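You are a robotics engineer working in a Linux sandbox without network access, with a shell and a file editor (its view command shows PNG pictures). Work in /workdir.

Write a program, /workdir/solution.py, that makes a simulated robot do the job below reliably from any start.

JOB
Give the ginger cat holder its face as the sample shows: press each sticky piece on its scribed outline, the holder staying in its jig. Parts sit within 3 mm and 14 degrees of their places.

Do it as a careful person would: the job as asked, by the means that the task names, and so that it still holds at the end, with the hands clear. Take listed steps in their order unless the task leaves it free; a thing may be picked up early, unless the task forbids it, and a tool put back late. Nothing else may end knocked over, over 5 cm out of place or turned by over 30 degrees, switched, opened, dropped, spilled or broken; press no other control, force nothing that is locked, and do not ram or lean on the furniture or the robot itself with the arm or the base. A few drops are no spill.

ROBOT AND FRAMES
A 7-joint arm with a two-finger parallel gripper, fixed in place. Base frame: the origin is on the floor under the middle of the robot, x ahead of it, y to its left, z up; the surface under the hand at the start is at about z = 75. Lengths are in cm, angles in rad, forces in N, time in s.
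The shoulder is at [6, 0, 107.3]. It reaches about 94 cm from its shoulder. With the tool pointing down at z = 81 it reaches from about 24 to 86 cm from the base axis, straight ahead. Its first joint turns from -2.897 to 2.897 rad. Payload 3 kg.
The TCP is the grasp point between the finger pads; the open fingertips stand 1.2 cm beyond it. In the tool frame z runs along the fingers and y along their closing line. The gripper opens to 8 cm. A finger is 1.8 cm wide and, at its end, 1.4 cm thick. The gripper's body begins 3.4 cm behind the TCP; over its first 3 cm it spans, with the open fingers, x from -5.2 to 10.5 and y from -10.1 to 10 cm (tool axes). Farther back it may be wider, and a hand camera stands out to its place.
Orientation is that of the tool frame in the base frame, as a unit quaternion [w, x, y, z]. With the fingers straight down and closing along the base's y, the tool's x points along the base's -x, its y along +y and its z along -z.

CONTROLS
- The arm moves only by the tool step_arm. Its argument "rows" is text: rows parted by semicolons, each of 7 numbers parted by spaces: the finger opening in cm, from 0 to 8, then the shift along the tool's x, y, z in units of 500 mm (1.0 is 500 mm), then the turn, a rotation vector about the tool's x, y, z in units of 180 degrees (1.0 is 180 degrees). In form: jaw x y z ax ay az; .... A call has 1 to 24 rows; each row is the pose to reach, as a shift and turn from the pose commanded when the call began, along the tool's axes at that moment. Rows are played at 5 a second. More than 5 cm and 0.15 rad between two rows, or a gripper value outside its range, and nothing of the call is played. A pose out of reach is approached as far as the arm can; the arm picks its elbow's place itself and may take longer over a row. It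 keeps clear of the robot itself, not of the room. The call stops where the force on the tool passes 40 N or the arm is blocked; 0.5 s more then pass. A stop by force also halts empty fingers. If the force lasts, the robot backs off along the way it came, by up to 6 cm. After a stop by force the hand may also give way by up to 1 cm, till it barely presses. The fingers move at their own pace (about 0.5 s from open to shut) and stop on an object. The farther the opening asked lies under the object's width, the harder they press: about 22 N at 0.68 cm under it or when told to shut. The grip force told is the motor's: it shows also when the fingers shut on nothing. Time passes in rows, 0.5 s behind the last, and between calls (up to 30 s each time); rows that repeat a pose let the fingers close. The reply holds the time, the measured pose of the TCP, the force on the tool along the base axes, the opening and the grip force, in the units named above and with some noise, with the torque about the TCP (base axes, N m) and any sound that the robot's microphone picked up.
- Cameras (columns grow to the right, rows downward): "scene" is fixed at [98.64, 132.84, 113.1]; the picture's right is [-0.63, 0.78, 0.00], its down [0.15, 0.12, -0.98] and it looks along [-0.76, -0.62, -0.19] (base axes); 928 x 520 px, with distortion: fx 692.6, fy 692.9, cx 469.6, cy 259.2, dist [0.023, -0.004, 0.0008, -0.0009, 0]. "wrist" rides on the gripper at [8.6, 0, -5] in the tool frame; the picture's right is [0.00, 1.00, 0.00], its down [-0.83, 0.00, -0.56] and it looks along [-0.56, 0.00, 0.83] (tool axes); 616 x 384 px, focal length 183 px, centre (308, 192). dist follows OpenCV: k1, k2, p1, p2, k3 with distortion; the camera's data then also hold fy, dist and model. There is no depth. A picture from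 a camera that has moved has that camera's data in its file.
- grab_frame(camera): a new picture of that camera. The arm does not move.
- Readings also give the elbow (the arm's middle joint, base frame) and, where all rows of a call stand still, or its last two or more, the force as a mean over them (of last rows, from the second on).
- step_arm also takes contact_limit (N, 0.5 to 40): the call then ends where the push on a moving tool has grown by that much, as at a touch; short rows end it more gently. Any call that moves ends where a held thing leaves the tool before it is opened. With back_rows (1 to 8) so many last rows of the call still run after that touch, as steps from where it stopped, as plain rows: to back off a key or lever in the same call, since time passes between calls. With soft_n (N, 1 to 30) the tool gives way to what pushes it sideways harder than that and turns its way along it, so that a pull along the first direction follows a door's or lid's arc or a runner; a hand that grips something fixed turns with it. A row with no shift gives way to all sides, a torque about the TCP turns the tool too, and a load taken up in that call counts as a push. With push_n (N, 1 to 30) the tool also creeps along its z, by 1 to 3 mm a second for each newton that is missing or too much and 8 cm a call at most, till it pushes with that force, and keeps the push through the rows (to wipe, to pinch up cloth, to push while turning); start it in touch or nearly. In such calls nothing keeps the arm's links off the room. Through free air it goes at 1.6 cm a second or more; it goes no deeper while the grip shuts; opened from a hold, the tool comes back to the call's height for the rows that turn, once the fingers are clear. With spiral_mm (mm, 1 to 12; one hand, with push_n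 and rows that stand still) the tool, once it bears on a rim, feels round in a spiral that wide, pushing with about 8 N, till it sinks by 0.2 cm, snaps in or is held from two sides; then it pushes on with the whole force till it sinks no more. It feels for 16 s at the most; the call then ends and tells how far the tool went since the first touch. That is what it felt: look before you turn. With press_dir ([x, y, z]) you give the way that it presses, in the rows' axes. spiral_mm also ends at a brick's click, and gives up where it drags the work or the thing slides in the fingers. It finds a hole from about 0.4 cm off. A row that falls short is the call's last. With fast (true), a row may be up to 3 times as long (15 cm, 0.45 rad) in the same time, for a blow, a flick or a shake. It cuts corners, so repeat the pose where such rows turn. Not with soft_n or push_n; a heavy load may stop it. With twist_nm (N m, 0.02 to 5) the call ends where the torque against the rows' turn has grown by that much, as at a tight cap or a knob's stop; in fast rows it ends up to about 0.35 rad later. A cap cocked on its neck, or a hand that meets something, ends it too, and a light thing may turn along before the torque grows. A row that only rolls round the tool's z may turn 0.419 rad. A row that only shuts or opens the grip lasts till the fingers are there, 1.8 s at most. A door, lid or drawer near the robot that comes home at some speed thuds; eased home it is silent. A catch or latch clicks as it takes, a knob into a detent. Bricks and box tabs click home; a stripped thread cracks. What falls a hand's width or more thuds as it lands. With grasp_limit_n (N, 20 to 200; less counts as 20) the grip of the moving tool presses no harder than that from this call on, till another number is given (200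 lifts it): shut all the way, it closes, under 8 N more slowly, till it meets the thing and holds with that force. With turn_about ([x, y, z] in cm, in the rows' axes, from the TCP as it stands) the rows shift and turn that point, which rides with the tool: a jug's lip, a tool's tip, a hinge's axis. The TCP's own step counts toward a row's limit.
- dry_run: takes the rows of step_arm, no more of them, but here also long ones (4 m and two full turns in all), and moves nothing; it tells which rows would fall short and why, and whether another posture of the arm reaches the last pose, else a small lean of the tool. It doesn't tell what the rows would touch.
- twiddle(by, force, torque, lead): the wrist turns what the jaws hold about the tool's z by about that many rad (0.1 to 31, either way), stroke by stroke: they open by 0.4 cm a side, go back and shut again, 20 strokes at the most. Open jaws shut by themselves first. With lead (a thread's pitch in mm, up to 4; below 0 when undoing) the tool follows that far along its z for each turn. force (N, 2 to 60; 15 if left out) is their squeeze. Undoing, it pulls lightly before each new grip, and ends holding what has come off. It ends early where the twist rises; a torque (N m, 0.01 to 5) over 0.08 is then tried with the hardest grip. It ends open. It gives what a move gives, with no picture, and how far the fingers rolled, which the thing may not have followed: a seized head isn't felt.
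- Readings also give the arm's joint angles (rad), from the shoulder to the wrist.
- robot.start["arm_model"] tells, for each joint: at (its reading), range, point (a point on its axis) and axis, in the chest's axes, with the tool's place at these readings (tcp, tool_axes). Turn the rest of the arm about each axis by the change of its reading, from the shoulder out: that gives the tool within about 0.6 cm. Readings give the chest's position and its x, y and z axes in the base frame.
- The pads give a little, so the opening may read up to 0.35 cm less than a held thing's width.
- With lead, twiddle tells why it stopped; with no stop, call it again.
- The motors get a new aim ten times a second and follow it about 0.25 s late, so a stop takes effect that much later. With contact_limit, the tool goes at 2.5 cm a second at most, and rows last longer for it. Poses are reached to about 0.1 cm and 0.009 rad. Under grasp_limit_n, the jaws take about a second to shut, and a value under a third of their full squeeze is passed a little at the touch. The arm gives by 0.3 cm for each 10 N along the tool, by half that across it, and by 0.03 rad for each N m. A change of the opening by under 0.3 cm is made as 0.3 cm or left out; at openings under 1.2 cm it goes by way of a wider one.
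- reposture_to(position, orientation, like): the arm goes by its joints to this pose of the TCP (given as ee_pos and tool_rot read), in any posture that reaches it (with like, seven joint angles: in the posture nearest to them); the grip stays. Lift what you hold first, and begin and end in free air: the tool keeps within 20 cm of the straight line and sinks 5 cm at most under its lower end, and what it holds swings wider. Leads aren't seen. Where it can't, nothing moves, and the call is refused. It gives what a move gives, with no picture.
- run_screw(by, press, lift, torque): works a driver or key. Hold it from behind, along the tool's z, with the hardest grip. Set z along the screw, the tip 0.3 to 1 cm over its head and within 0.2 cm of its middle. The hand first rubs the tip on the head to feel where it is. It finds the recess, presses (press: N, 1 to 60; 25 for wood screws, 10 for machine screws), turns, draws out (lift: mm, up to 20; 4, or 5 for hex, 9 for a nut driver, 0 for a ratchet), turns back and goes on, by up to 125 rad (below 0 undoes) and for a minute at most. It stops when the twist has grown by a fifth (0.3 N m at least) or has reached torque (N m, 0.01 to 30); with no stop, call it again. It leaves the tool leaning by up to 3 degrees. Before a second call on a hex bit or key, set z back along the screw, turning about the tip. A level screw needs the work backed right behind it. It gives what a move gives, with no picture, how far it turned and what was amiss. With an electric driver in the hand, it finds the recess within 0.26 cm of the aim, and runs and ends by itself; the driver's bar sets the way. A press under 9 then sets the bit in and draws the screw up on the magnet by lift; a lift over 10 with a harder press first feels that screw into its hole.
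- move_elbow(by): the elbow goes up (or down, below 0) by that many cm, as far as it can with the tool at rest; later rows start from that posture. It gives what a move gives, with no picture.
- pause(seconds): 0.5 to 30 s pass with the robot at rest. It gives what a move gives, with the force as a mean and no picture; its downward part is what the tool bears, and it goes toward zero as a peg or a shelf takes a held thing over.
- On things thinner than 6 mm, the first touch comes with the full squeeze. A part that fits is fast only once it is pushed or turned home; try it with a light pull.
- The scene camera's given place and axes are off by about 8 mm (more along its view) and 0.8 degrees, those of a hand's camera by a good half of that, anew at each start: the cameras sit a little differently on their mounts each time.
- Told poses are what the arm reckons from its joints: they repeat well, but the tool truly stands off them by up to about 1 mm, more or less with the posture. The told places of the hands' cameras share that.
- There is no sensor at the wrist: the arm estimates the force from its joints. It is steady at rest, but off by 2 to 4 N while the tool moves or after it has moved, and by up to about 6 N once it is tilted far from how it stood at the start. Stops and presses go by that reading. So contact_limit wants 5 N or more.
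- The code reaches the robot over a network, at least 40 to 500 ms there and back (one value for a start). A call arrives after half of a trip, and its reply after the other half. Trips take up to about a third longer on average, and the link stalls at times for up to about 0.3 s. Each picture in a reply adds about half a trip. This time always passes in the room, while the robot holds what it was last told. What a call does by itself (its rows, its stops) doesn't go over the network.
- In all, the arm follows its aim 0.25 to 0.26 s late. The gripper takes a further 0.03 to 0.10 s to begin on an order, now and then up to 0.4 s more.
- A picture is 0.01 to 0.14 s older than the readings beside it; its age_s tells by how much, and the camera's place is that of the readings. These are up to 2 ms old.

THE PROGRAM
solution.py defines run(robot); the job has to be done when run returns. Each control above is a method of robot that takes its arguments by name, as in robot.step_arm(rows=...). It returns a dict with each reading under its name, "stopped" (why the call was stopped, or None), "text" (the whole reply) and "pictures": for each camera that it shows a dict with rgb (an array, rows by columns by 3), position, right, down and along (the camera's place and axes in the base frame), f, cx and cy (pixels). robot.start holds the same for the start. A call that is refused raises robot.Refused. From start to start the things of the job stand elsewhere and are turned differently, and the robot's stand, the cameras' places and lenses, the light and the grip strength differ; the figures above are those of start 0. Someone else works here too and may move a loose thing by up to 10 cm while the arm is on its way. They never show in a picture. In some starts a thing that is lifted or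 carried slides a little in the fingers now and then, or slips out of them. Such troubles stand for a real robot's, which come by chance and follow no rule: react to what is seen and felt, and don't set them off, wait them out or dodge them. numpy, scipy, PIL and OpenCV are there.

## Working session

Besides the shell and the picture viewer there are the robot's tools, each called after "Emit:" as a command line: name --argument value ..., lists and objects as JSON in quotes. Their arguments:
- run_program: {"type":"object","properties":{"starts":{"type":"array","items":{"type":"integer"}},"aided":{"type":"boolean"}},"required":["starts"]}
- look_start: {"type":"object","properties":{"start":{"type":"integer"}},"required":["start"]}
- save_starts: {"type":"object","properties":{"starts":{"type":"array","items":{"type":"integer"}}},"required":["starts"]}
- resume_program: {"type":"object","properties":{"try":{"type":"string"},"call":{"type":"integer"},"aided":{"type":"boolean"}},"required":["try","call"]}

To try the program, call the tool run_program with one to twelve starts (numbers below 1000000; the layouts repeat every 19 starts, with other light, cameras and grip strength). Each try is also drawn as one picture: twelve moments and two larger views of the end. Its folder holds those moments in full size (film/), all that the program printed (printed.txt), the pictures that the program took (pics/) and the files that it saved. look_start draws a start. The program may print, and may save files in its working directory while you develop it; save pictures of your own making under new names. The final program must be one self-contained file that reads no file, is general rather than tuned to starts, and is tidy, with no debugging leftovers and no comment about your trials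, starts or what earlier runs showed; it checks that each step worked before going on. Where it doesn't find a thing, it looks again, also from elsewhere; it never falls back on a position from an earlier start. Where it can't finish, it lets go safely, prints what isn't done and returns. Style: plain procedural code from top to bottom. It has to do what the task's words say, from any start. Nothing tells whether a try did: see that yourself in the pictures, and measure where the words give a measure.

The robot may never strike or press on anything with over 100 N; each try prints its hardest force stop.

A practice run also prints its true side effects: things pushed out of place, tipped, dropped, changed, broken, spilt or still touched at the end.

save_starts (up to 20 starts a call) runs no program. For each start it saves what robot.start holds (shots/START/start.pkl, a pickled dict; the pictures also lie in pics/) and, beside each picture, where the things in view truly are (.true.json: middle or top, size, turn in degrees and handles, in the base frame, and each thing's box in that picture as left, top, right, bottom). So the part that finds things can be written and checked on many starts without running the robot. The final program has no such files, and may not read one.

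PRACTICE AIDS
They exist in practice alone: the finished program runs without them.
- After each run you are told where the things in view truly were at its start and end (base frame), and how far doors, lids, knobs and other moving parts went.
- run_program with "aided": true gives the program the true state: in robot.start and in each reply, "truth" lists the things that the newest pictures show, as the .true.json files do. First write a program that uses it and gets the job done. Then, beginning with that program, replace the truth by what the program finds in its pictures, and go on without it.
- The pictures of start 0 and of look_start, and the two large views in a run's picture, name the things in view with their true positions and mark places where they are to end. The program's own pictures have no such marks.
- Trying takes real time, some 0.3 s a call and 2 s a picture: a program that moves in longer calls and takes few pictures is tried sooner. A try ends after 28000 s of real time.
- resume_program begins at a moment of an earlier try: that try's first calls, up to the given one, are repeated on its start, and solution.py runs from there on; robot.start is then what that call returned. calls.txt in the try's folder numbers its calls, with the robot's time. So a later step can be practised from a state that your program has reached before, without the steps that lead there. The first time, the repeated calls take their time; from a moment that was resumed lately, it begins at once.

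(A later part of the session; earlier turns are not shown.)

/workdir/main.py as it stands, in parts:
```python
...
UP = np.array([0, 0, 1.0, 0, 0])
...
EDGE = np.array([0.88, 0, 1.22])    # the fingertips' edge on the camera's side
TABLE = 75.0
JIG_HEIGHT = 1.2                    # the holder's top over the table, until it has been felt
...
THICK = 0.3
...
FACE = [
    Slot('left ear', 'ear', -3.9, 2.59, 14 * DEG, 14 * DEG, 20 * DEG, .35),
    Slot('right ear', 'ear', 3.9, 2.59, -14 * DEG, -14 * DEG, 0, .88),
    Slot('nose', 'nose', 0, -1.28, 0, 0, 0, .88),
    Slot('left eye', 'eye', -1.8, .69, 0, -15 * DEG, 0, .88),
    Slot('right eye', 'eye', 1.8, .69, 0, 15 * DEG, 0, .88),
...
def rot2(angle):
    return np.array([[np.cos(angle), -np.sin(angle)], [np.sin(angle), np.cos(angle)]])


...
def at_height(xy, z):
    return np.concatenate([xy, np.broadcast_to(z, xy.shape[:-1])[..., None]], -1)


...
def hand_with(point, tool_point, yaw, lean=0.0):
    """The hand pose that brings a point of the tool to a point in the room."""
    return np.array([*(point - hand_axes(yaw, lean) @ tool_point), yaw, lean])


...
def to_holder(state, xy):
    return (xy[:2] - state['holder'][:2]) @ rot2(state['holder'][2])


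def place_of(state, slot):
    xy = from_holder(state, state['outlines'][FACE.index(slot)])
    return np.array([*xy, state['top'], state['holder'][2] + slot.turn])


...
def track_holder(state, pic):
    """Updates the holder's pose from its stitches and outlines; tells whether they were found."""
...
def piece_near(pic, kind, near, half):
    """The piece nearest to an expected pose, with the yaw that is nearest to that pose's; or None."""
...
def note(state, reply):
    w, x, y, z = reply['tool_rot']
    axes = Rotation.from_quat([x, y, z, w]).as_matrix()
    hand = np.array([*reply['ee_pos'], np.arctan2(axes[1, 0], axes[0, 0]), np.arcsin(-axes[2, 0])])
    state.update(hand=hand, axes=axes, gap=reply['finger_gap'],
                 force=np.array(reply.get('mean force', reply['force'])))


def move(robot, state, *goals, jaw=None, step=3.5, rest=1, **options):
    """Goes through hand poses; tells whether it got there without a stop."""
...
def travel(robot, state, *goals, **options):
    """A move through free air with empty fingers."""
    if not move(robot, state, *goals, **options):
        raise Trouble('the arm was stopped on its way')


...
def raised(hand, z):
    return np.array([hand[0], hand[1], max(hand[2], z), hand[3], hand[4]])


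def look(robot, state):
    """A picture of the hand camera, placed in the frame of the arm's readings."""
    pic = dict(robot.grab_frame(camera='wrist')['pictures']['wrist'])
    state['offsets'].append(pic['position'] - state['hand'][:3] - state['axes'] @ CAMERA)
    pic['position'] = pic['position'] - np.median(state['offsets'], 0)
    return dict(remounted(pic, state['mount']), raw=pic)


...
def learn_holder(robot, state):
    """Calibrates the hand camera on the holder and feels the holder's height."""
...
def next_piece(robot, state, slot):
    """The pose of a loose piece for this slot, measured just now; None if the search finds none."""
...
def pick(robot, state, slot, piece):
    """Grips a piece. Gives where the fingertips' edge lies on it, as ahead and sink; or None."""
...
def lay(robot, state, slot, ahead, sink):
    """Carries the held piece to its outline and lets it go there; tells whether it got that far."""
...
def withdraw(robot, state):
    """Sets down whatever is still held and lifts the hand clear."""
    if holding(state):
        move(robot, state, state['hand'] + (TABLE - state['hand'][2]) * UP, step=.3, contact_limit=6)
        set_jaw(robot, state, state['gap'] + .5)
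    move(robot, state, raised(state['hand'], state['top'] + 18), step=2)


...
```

Emit:
run_program --starts '[2]' --aided true

```text
start 2: the program ran to its end; ended at 201 s after 116 calls; force stops 1, the hardest at 40 N; side effects: none; picture: runs/011_start2/film.png
truly, at the start (base frame, cm): nose patch middle [18.6, 74.6, 76.6], turned -5.0 degrees; eye patch middle [15.0, 75.0, 76.6], turned -5.0 degrees; eye patch middle [22.2, 74.3, 76.6], turned -5.0 degrees; ear patch middle [16.4, 70.2, 76.6], turned -5.0 degrees; ear patch middle [21.2, 69.8, 76.6], turned -5.0 degrees; cream whisker middle [14.1, 64.8, 76.6], turned 85.0 degrees; cream whisker middle [17.7, 64.5, 76.6], turned 85.0 degrees; cream whisker middle [21.3, 64.2, 76.6], turned 85.0 degrees; cream whisker middle [24.9, 63.8, 76.6], turned 85.0 degrees
truly, at the end (base frame, cm): nose patch middle [2.2, 64.4, 76.4], turned -1.0 degrees; eye patch middle [15.0, 75.0, 76.6], turned -5.0 degrees; eye patch middle [0.4, 66.5, 76.4], turned 1.0 degrees; ear patch middle [16.4, 70.2, 76.6], turned -5.0 degrees; ear patch middle [21.2, 69.8, 76.6], turned -5.0 degrees; cream whisker middle [14.1, 64.8, 76.6], turned 85.0 degrees; cream whisker middle [17.7, 64.5, 76.6], turned 85.0 degrees; cream whisker middle [21.3, 64.2, 76.6], turned 85.0 degrees; cream whisker middle [24.9, 63.8, 76.6], turned 85.0 degrees; ginger cat holder middle [2.1, 65.8, 76.0], turned 0.0 degrees; steel jig plate middle [2.2, 66.0, 75.5], turned 0.0 degrees; sample middle [-11.2, 65.2, 79.9], turned 0.0 degrees; leather patch middle [5.4, 78.7, 75.6], turned -165.0 degrees; leather patch middle [5.6, 78.7, 75.4], turned -164.0 degrees; leather patch middle [5.2, 78.8, 75.3], turned -166.0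 degrees; leather patch middle [5.6, 78.7, 75.2], turned -163.0 degrees
7 calibrate True m[ 0.13  0.25 -0.4  -0.67  0.02  0.24] H[ 2.29 65.9   0.05] top 76.20 dev 0.01
 19  33.6 calibrate True m[ 0.1   0.25 -0.38 -0.66  0.09  0.36] H[ 2.3  65.91 -0.03] top 76.20 dev 0.01
 23  40.2 search_pieces ear:[18.8  3.6 76.5] [14.1  4.  76.7] nose:[16.4  8.8 76.2] eye:[19.9  8.4 76.4] [12.7  9.  76.4] whisker:[11.8 -1.1 76.4] [15.4 -1.4 76.4] [19.  -1.8 76.6] [ 6.   0.2 75.7] [ 6.  -1.6 75.7] [27.2  5.5 75.1]
 25  45.3 measure_piece nose [16.37  8.77 76.4  -3.56]
 28  51.0 pick [0.89 0.  ] gap 0.93
 31  55.1 slide_in_grip 0.10
 35  60.8 piece_on_slot [0.04 0.02] -3 H[ 2.31 65.91 -0.12]
   push 0.5 0.35 True F [ 0.44 -0.29  7.39] off [-0.05 -0.02  0.  ] ]
 39  70.2 piece_on_slot [0.01 0.04] 1 H[ 2.32 65.9  -0.06]
   pull True [-0.48 -0.19 -1.72] 0.95 0.4399999999999977 [([2.3, 64.7, 76.8], -2.0, 1), ([2.3, 66.0, 76.0], 0.0, 0)]
 48  82.9 piece_on_slot [ 0.11 -0.04] -3 H[ 2.37 65.86 -0.23]
   push 0.9 0.35 True F [ 0.18  2.86 16.07] off [-0.04 -0.07 -0.03] ]
 52  92.7 piece_on_slot [ 0.11 -0.08] -3 H[ 2.33 65.79 -0.09]
   pull True [ 0.41  1.51 -1.63] 0.95 0.36999999999999034 [([2.5, 64.3, 76.7], -2.0, 1), ([2.2, 65.9, 76.0], 0.0, 0)]
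 61 105.8 piece_on_slot [ 0.01 -0.03] 5 H[ 2.34 65.85  0.11]
   push 1.3 0.35 True F [ 0.33  1.1  23.48] off [ 0.02 -0.09 -0.04] ]
 65 116.2 piece_on_slot [ 0.02 -0.03] 1 H[ 2.31 65.83 -0.09]
   pull True [-0.24  0.05 -0.26] 0.95 0.39000000000000057 [([2.3, 64.5, 76.7], 1.0, 1), ([2.3, 65.9, 76.3], 0.0, 0)]
 74 128.6 piece_on_slot [ 0.   -0.01] 3 H[ 2.29 65.98 -0.5 ]
   push 1.8 0.35 False F [ 1.32  0.83 34.16] off [ 0.03 -0.04 -0.08] 
   STOP 77 stopped in row 4: the force on the tool passed its limit at 40 N (the readings are from after the stop); the commanded pose is now the measured one
 80 141.2 piece_on_slot [ 0.03 -0.25] -1 H[ 2.19 65.8  -0.06]
   pull True [ 0.59 -1.07 -1.32] 0.95 0.4399999999999977 [([2.2, 64.2, 76.8], 0.0, 2), ([2.1, 65.9, 76.0], 0.0, 0)]
 89 154.7 piece_on_slot [0.11 0.06] -1 H[ 2.21 65.83 -0.04]
 91 157.8 measure_piece left eye [20.01  8.5  76.4  -4.96]
 95 164.6 pick [ 0.91 -0.01] gap 1.20
 98 169.1 slide_in_grip 0.10
102 174.5 piece_on_slot [0.02 0.06] 0 H[ 2.23 65.82 -0.03]
   push 0.9 0.35 True F [ 1.17  0.07 13.53] off [-0.01 -0.04 -0.02] N
106 184.3 piece_on_slot [-0.02  0.06] 0 H[ 2.17 65.8  -0.01]
   pull True [ 0.44  0.09 -1.61] 1.2 0.45000000000000284 [([0.3, 66.6, 76.8], 1.0, 1), ([2.1, 65.8, 76.0], 0.0, 0)]
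115 197.9 piece_on_slot [-0.    0.03] 0 H[ 2.2  65.78 -0.02]
```

```bash
cd /workdir && python3 - <<'E'
import pickle,cv2,numpy as np
D=pickle.load(open('runs/011_start2/log.pkl','rb'))
for l in D['log']:
    if 59<=l['n']<=89 and l['name']=='step_arm':
        r=l['reply'];rows=l['args']['rows'].split(';')
        print(l['n'],len(rows),r['clock'],r['ee_pos'],r['force'],r.get('mean force'),r['moment'],r['finger_gap'],(r['stopped'] or '')[:30],set(r)-{'clock','ee_pos','tool_rot','force','mean force','moment','finger_gap','grasp_force','stopped','text','pictures','joint angles','elbow','chest position','chest axes'})
print([l for l in D['log'] if l['n']==63][0]['reply']['text'])
ims=[cv2.resize(l['reply']['pictures']['wrist']['rgb'][150:300,228:388],None,fx=2.4,fy=2.4,interpolation=cv2.INTER_CUBIC) for l in D['log'] if l['name']=='grab_frame' and 35<=l['n']<=89]
while len(ims)%5: ims.append(ims[0]*0)
cv2.imwrite('pics/a.png',np.vstack([np.hstack(ims[k:k+5]) for k in range(0,len(ims),5)])[...,::-1])
E
```

```text
59 2 104.5 [2.32, 64.41, 77.53] [0.0, -0.5, -2.3] [-0.04, -0.38, -2.22] [0.14, -0.26, 0.09] 1.45  {"joints allow a turn about the tool's z of", 'truth'}
60 2 105.8 [2.34, 64.43, 79.0] [0.4, -1.8, -4.4] None [0.25, -0.1, 0.06] 1.45  {"joints allow a turn about the tool's z of", 'truth'}
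62 6 108.5 [2.3, 64.57, 78.05] [-0.5, -1.7, -3.0] [-0.48, -1.7, -2.84] [0.12, -0.17, -0.11] 0.0  {"joints allow a turn about the tool's z of", 'truth'}
63 21 113.5 [2.37, 64.46, 77.68] [-0.4, -0.9, 20.8] [-0.15, -0.6, 20.64] [0.22, -0.24, -0.2] 0.0  {"joints allow a turn about the tool's z of", 'truth'}
64 9 116.2 [2.37, 64.55, 79.81] [0.0, -2.4, -2.1] None [0.41, -0.23, -0.09] 0.0  {"joints allow a turn about the tool's z of", 'truth'}
66 5 118.6 [2.34, 64.45, 78.01] [-0.5, -1.3, -0.8] None [0.23, -0.39, -0.1] 1.7  {"joints allow a turn about the tool's z of", 'truth'}
67 4 120.3 [2.27, 64.37, 77.52] [-0.7, -1.0, -0.9] None [0.28, -0.41, 0.16] 1.7  {"joints allow a turn about the tool's z of", 'truth'}
68 2 121.6 [2.28, 64.38, 77.53] [-0.7, -0.8, -1.0] None [0.27, -0.41, 0.16] 0.95  {"joints allow a turn about the tool's z of", 'truth'}
69 7 123.8 [2.34, 64.43, 77.84] [-1.0, -0.7, -1.3] [-0.94, -0.75, -1.26] [0.11, -0.36, -0.09] 0.95  {"joints allow a turn about the tool's z of", 'truth'}
71 4 126.0 [2.27, 64.55, 77.5] [-0.4, -1.1, 2.4] None [0.28, -0.28, -0.01] 0.95  {"joints allow a turn about the tool's z of", 'truth'}
72 2 127.3 [2.28, 64.5, 77.44] [-0.6, -1.2, 1.6] None [0.11, -0.26, -0.07] 1.45  {"joints allow a turn about the tool's z of", 'truth'}
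73 2 128.6 [2.28, 64.45, 79.09] [0.1, 0.0, -2.1] None [-0.02, -0.28, -0.02] 1.45  {"joints allow a turn about the tool's z of", 'truth'}
75 6 131.2 [2.29, 64.68, 78.03] [-1.1, 1.2, -1.5] [-1.02, 1.25, -1.38] [0.1, -0.34, -0.16] 0.0  {"joints allow a turn about the tool's z of", 'truth'}
76 24 137.0 [2.31, 64.65, 77.64] [0.1, 1.7, 33.1] [0.31, 2.07, 32.78] [-0.04, -0.17, -0.05] 0.0  {"joints allow a turn about the tool's z of", 'truth'}
77 7 138.7 [2.31, 64.48, 77.58] [-0.1, -1.0, 5.0] None [0.1, -0.17, -0.22] 0.0 stopped in row 4: the force on {"joints allow a turn about the tool's z of", 'truth', 'stops so far', 'stopped in row 4'}
79 5 141.2 [1.48, 65.94, 79.5] [1.4, 0.4, 0.6] None [-0.06, -0.12, -0.22] 8.0  {"joints allow a turn about the tool's z of", 'truth', 'stops so far'}
81 6 143.9 [2.25, 64.17, 78.1] [0.2, 1.1, -1.5] None [-0.18, -0.01, 0.11] 1.7  {"joints allow a turn about the tool's z of", 'truth', 'stops so far'}
82 5 145.8 [2.16, 64.15, 77.42] [-0.4, 1.1, -1.0] None [-0.12, -0.32, -0.04] 1.7  {"joints allow a turn about the tool's z of", 'truth', 'stops so far'}
83 2 147.1 [2.18, 64.14, 77.42] [0.4, 0.8, -2.4] None [-0.14, -0.32, -0.11] 0.95  {"joints allow a turn about the tool's z of", 'truth', 'stops so far'}
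84 9 149.8 [2.17, 64.16, 77.89] [1.0, -0.4, -3.8] [0.99, -0.27, -3.72] [0.11, -0.18, -0.18] 0.95  {"joints allow a turn about the tool's z of", 'truth', 'stops so far'}
86 5 152.2 [2.3, 64.41, 77.5] [0.4, -0.2, -0.7] None [0.06, -0.19, -0.13] 0.95  {"joints allow a turn about the tool's z of", 'truth', 'stops so far'}
87 2 153.5 [2.22, 64.45, 77.49] [0.4, -0.4, -0.7] None [0.15, -0.17, -0.24] 1.45  {"joints allow a turn about the tool's z of", 'truth', 'stops so far'}
88 2 154.7 [2.22, 64.41, 78.99] [-0.1, -0.3, -2.2] None [0.0, -0.3, -0.1] 1.45  {"joints allow a turn about the tool's z of", 'truth', 'stops so far'}
clock: 113.5
ee_pos: [2.37, 64.46, 77.68]
tool_rot: [-0.007, 1.0, 0.001, -0.001]
force: [-0.4, -0.9, 20.8]
mean force: [-0.15, -0.6, 20.64]
moment: [0.22, -0.24, -0.2]
finger_gap: 0.0
grasp_force: 24.9
joint angles: [1.094, 0.846, 0.567, 1.782, -0.67, 0.702, -1.11]
elbow: [14.99, 27.2, 123.01]
joints allow a turn about the tool's z of: [4.189, -2.793]
chest position: [-0.01, -0.05, 107.3]
chest axes: [[1.0, 0.0, 0.0], [0.0, 1.0, 0.0005], [0.0, -0.0005, 1.0]]
```

View /workdir/pics/a.png

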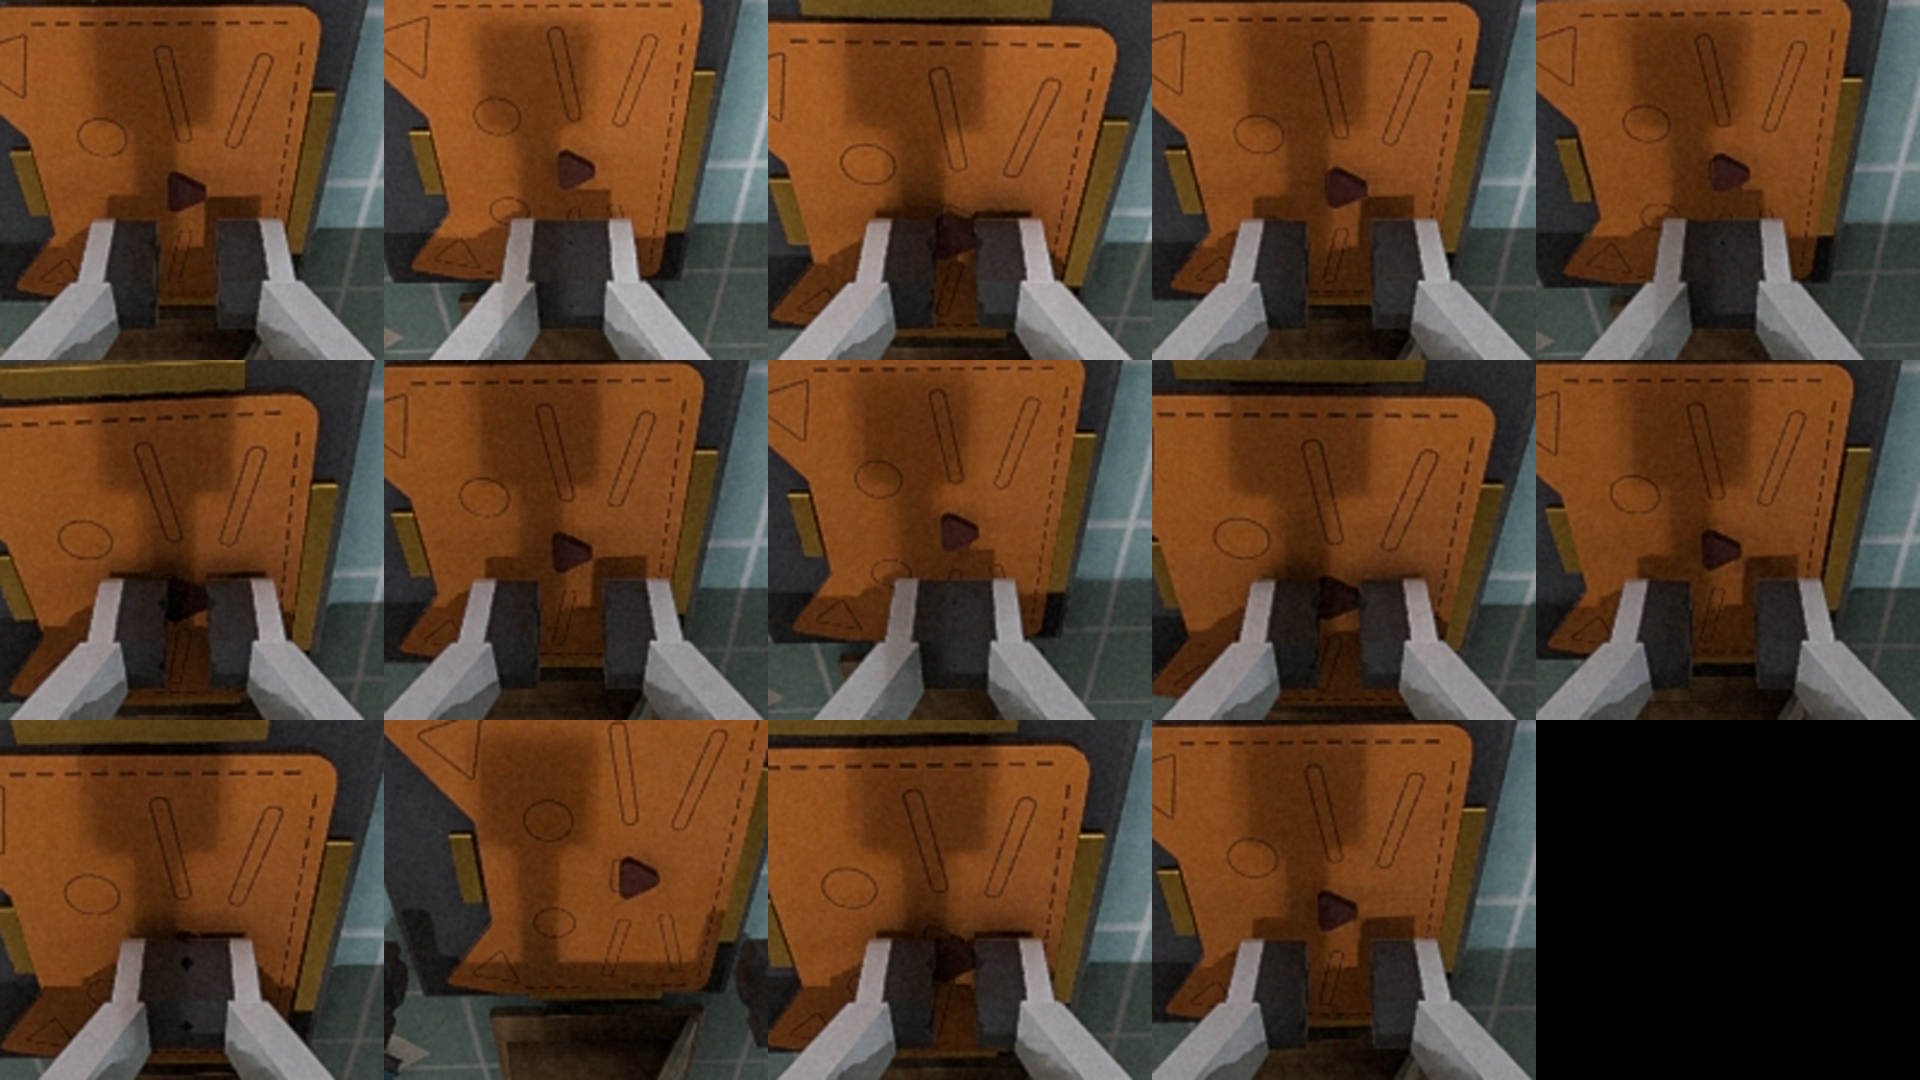

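```bash
cd /workdir
cat > dev/exp7.py <<'E'
def _experiment(robot):
    state = {'jaw': 8.0, 'top': TABLE + JIG_HEIGHT, 'mount': np.zeros(6), 'offsets': [], 'loose': {}, 'done': []}
    note(state, robot.start)
    learn_holder(robot, state); state['rest yaw'] = state['holder'][2]
    H0 = state['holder'].copy(); X = rot2(H0[2])[:, 0]
    def rel(v): return np.r_[v[:2] @ rot2(H0[2]), v[2]]
    def seen(slot):
        pic = look(robot, state); track_holder(state, pic)
        return piece_near(pic, slot.kind, place_of(state, slot), .9)
    def push_down(slot, piece, depth, n):
        yaw = state['holder'][2] + slot.yaw
        touch = hand_with(at_height(piece[:2], state['top'] + THICK), EDGE * [0, 0, 1], yaw, 0)
        travel(robot, state, raised(touch, state['hand'][2]), touch + .3 * UP, jaw=0, step=1.2, rest=2)
        idle = state['force']
        outward = np.append(rot2(np.arctan2(touch[1], touch[0] - 6))[:, 0], [0, 0, 0])
        push = depth * (UP + .3 * outward)
        ok = move(robot, state, touch, touch - push, step=.2, rest=n)
        F = rel(state['force'] - idle)
        move(robot, state, state['hand'] + push * ok, state['hand'] + push * ok + 2.1 * UP, step=.5)
        return F
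    def shove(slot, piece, side, half, by):
        yaw = state['holder'][2] + slot.turn
        d = np.append(rot2(yaw)[:, 0], [0, 0, 0]) * side
        at = hand_with(at_height(piece[:2], state['top'] + .13), EDGE * [0, 0, 1], yaw, 0) + d * (half + .9)
        travel(robot, state, raised(at + .3 * d, state['hand'][2]), at + .3 * d, jaw=0, step=1.2)
        move(robot, state, at - by * d, step=.1, rest=2); got = rel(state['hand'] - at)
        move(robot, state, at + .3 * d, at + .3 * d + 2.4 * UP, step=.8)
        return got
    for slot, half, trials in ((FACE[4], .65, ((0, 0), (.05, 3), (.2, 3), (.6, 5), (.9, 5), (1.2, 5), (.6, 18), (0, 0))), (FACE[6], 1.4, ((0, 0), (.6, 5), (.9, 5), (.3, 5)))):
        piece = next_piece(robot, state, slot)
        lay(robot, state, slot, *pick(robot, state, slot, piece))
        piece = seen(slot)
        for depth, n in trials:
            F = None
            if depth:
                F = push_down(slot, piece, depth, n); piece = seen(slot)
            h, p = state['holder'].copy(), to_holder(state, piece) - (slot.x, slot.y)
            side = np.sign((h - H0)[:2] @ X + 1e-6)
            got = shove(slot, piece, side, half, .33); piece = seen(slot)
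            print(slot.kind, 'depth', depth, n, 'F', F, 'H at', (h - H0)[:2] @ rot2(H0[2]), 'piece at', p, 'hand %.2f z %.2f' % (got[0], got[2]), 'holder moved %.2f' % ((state['holder'] - h)[:2] @ X), 'piece slid %.2f' % (to_holder(state, piece) - (slot.x, slot.y) - p)[0])
        state['done'].append(slot)
    withdraw(robot, state)
E
cat main.py dev/wrap.py dev/exp7.py > solution.py && python3 -c "import solution"
```

```text
(no output)
```

Emit:
run_program --starts '[4]' --aided true

```text
start 4: the program crashed; ended at 60 s after 39 calls; force stops 0; side effects: none; picture: runs/012_start4/film.png
truly, at the start (base frame, cm): nose patch middle [17.6, 65.2, 76.6], turned -2.0 degrees; eye patch middle [14.0, 65.4, 76.6], turned -2.0 degrees; eye patch middle [21.2, 65.1, 76.6], turned -2.0 degrees; ear patch middle [15.7, 60.7, 76.6], turned -2.0 degrees; ear patch middle [20.5, 60.5, 76.6], turned -2.0 degrees; cream whisker middle [13.7, 55.2, 76.6], turned 88.0 degrees; cream whisker middle [17.3, 55.0, 76.6], turned 88.0 degrees; cream whisker middle [20.9, 54.9, 76.6], turned 88.0 degrees; cream whisker middle [24.5, 54.8, 76.6], turned 88.0 degrees; sample middle [-11.2, 55.2, 79.9], turned 0.0 degrees; brown whisker middle [-20.4, 59.4, 75.6], turned 164.0 degrees; rivet press ram middle [-35.0, 69.0, 89.5], slid to -0.0 (shut 0.0, open 2.6); brown whisker middle [-20.6, 61.3, 75.6], turned 28.0 degrees; brown whisker middle [-25.4, 58.8, 75.6], turned 28.0 degrees; brown cat holder middle [-23.0, 59.4, 75.3], turned -174.0 degrees; rivet press lever middle [-38.4, 72.9, 103.9], turned to -0.0 degrees (shut 0.0, open 55.0)
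truly, at the end (base frame, cm): nose patch middle [17.6, 65.2, 76.6], turned -2.0 degrees; eye patch middle [3.7, 56.6, 76.4], turned -4.0 degrees; eye patch middle [21.2, 65.2, 76.6], turned -2.0 degrees; ear patch middle [15.7, 60.7, 76.6], turned -2.0 degrees; ear patch middle [20.4, 60.6, 76.6], turned -2.0 degrees; cream whisker middle [13.7, 55.2, 76.6], turned 88.0 degrees; cream whisker middle [17.3, 55.1, 76.6], turned 88.0 degrees; cream whisker middle [20.9, 55.0, 76.6], turned 88.0 degrees; cream whisker middle [24.5, 54.9, 76.6], turned 88.0 degrees; ginger cat holder middle [2.1, 55.9, 76.0], turned 0.0 degrees; steel jig plate middle [2.2, 56.0, 75.5], turned 0.0 degrees; leather patch middle [5.4, 68.7, 75.6], turned -165.0 degrees; leather patch middle [5.6, 68.7, 75.4], turned -164.0 degrees; leather patch middle [5.6, 68.7, 75.2], turned -163.0 degrees; leather patch middle [5.2, 68.8, 75.3], turned -166.0 degrees; leather patch middle [5.2, 68.7, 75.1], turned -165.0 degrees
truly, parts that move: rivet press ram slides from 0 (shut) to 26 (open) mm: -0 at the start, -0 to -0 on the way, -0 at the end; rivet press lever turns from 0 (shut) to 55 (open) degrees: -0 at the start, -0 to -0 on the way, -0 at the end
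 13  19.6 calibrate True m[ 0.46  0.03  0.17  0.05 -0.16 -0.44] H[ 2.19 55.97  0.25] top 76.20 dev 0.01
 19  29.6 calibrate True m[ 0.43 -0.05  0.21 -0.22 -0.09 -0.33] H[ 2.21 55.98  0.17] top 76.24 dev 0.02
 23  35.8 search_pieces ear:[13.4  4.4 76.6] [18.1  4.3 76.6] nose:[15.4  9.4 76.3] eye:[11.8  9.3 76.5] [19.   9.1 76.4] whisker:[11.5 -0.8 76.5] [15.1 -0.9 76.5] [ 6.  -1.6 75.8] [18.6 -1.  76.6] [ 6.   0.2 75.8] [20.3 12.  74.9]
 25  40.8 measure_piece right eye [11.79  9.43 76.44 -0.17]
 28  45.4 pick [ 0.87 -0.03] gap 1.24
 31  48.8 slide_in_grip 0.14
Traceback (most recent call last):
  File "solution.py", line 758, in run
    try: (_experiment if '_experiment' in globals() else _run)(_Robot(robot))
         ~~~~~~~~~~~~~~~~~~~~~~~~~~~~~~~~~~~~~~~~~~~~~~~~~~~~~^^^^^^^^^^^^^^^
  File "solution.py", line 801, in _experiment
    print(slot.kind, 'depth', depth, n, 'F', F, 'H at', (h - H0)[:2] @ rot2(H0[2]), 'piece at', p, 'hand %.2f z %.2f' % (got[0], got[2]), 'holder moved %.2f' % ((state['holder'] - h)[:2] @ X), 'piece slid %.2f' % (to_holder(state, piece) - (slot.x, slot.y) - p)[0])
                                                                                                                                                                                                                      ~~~~~~~~~^^^^^^^^^^^^^^
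  File "solution.py", line 121, in to_holder
    return (xy[:2] - state['holder'][:2]) @ rot2(state['holder'][2])
            ~~^^^^
TypeError: 'NoneType' object is not subscriptable
```

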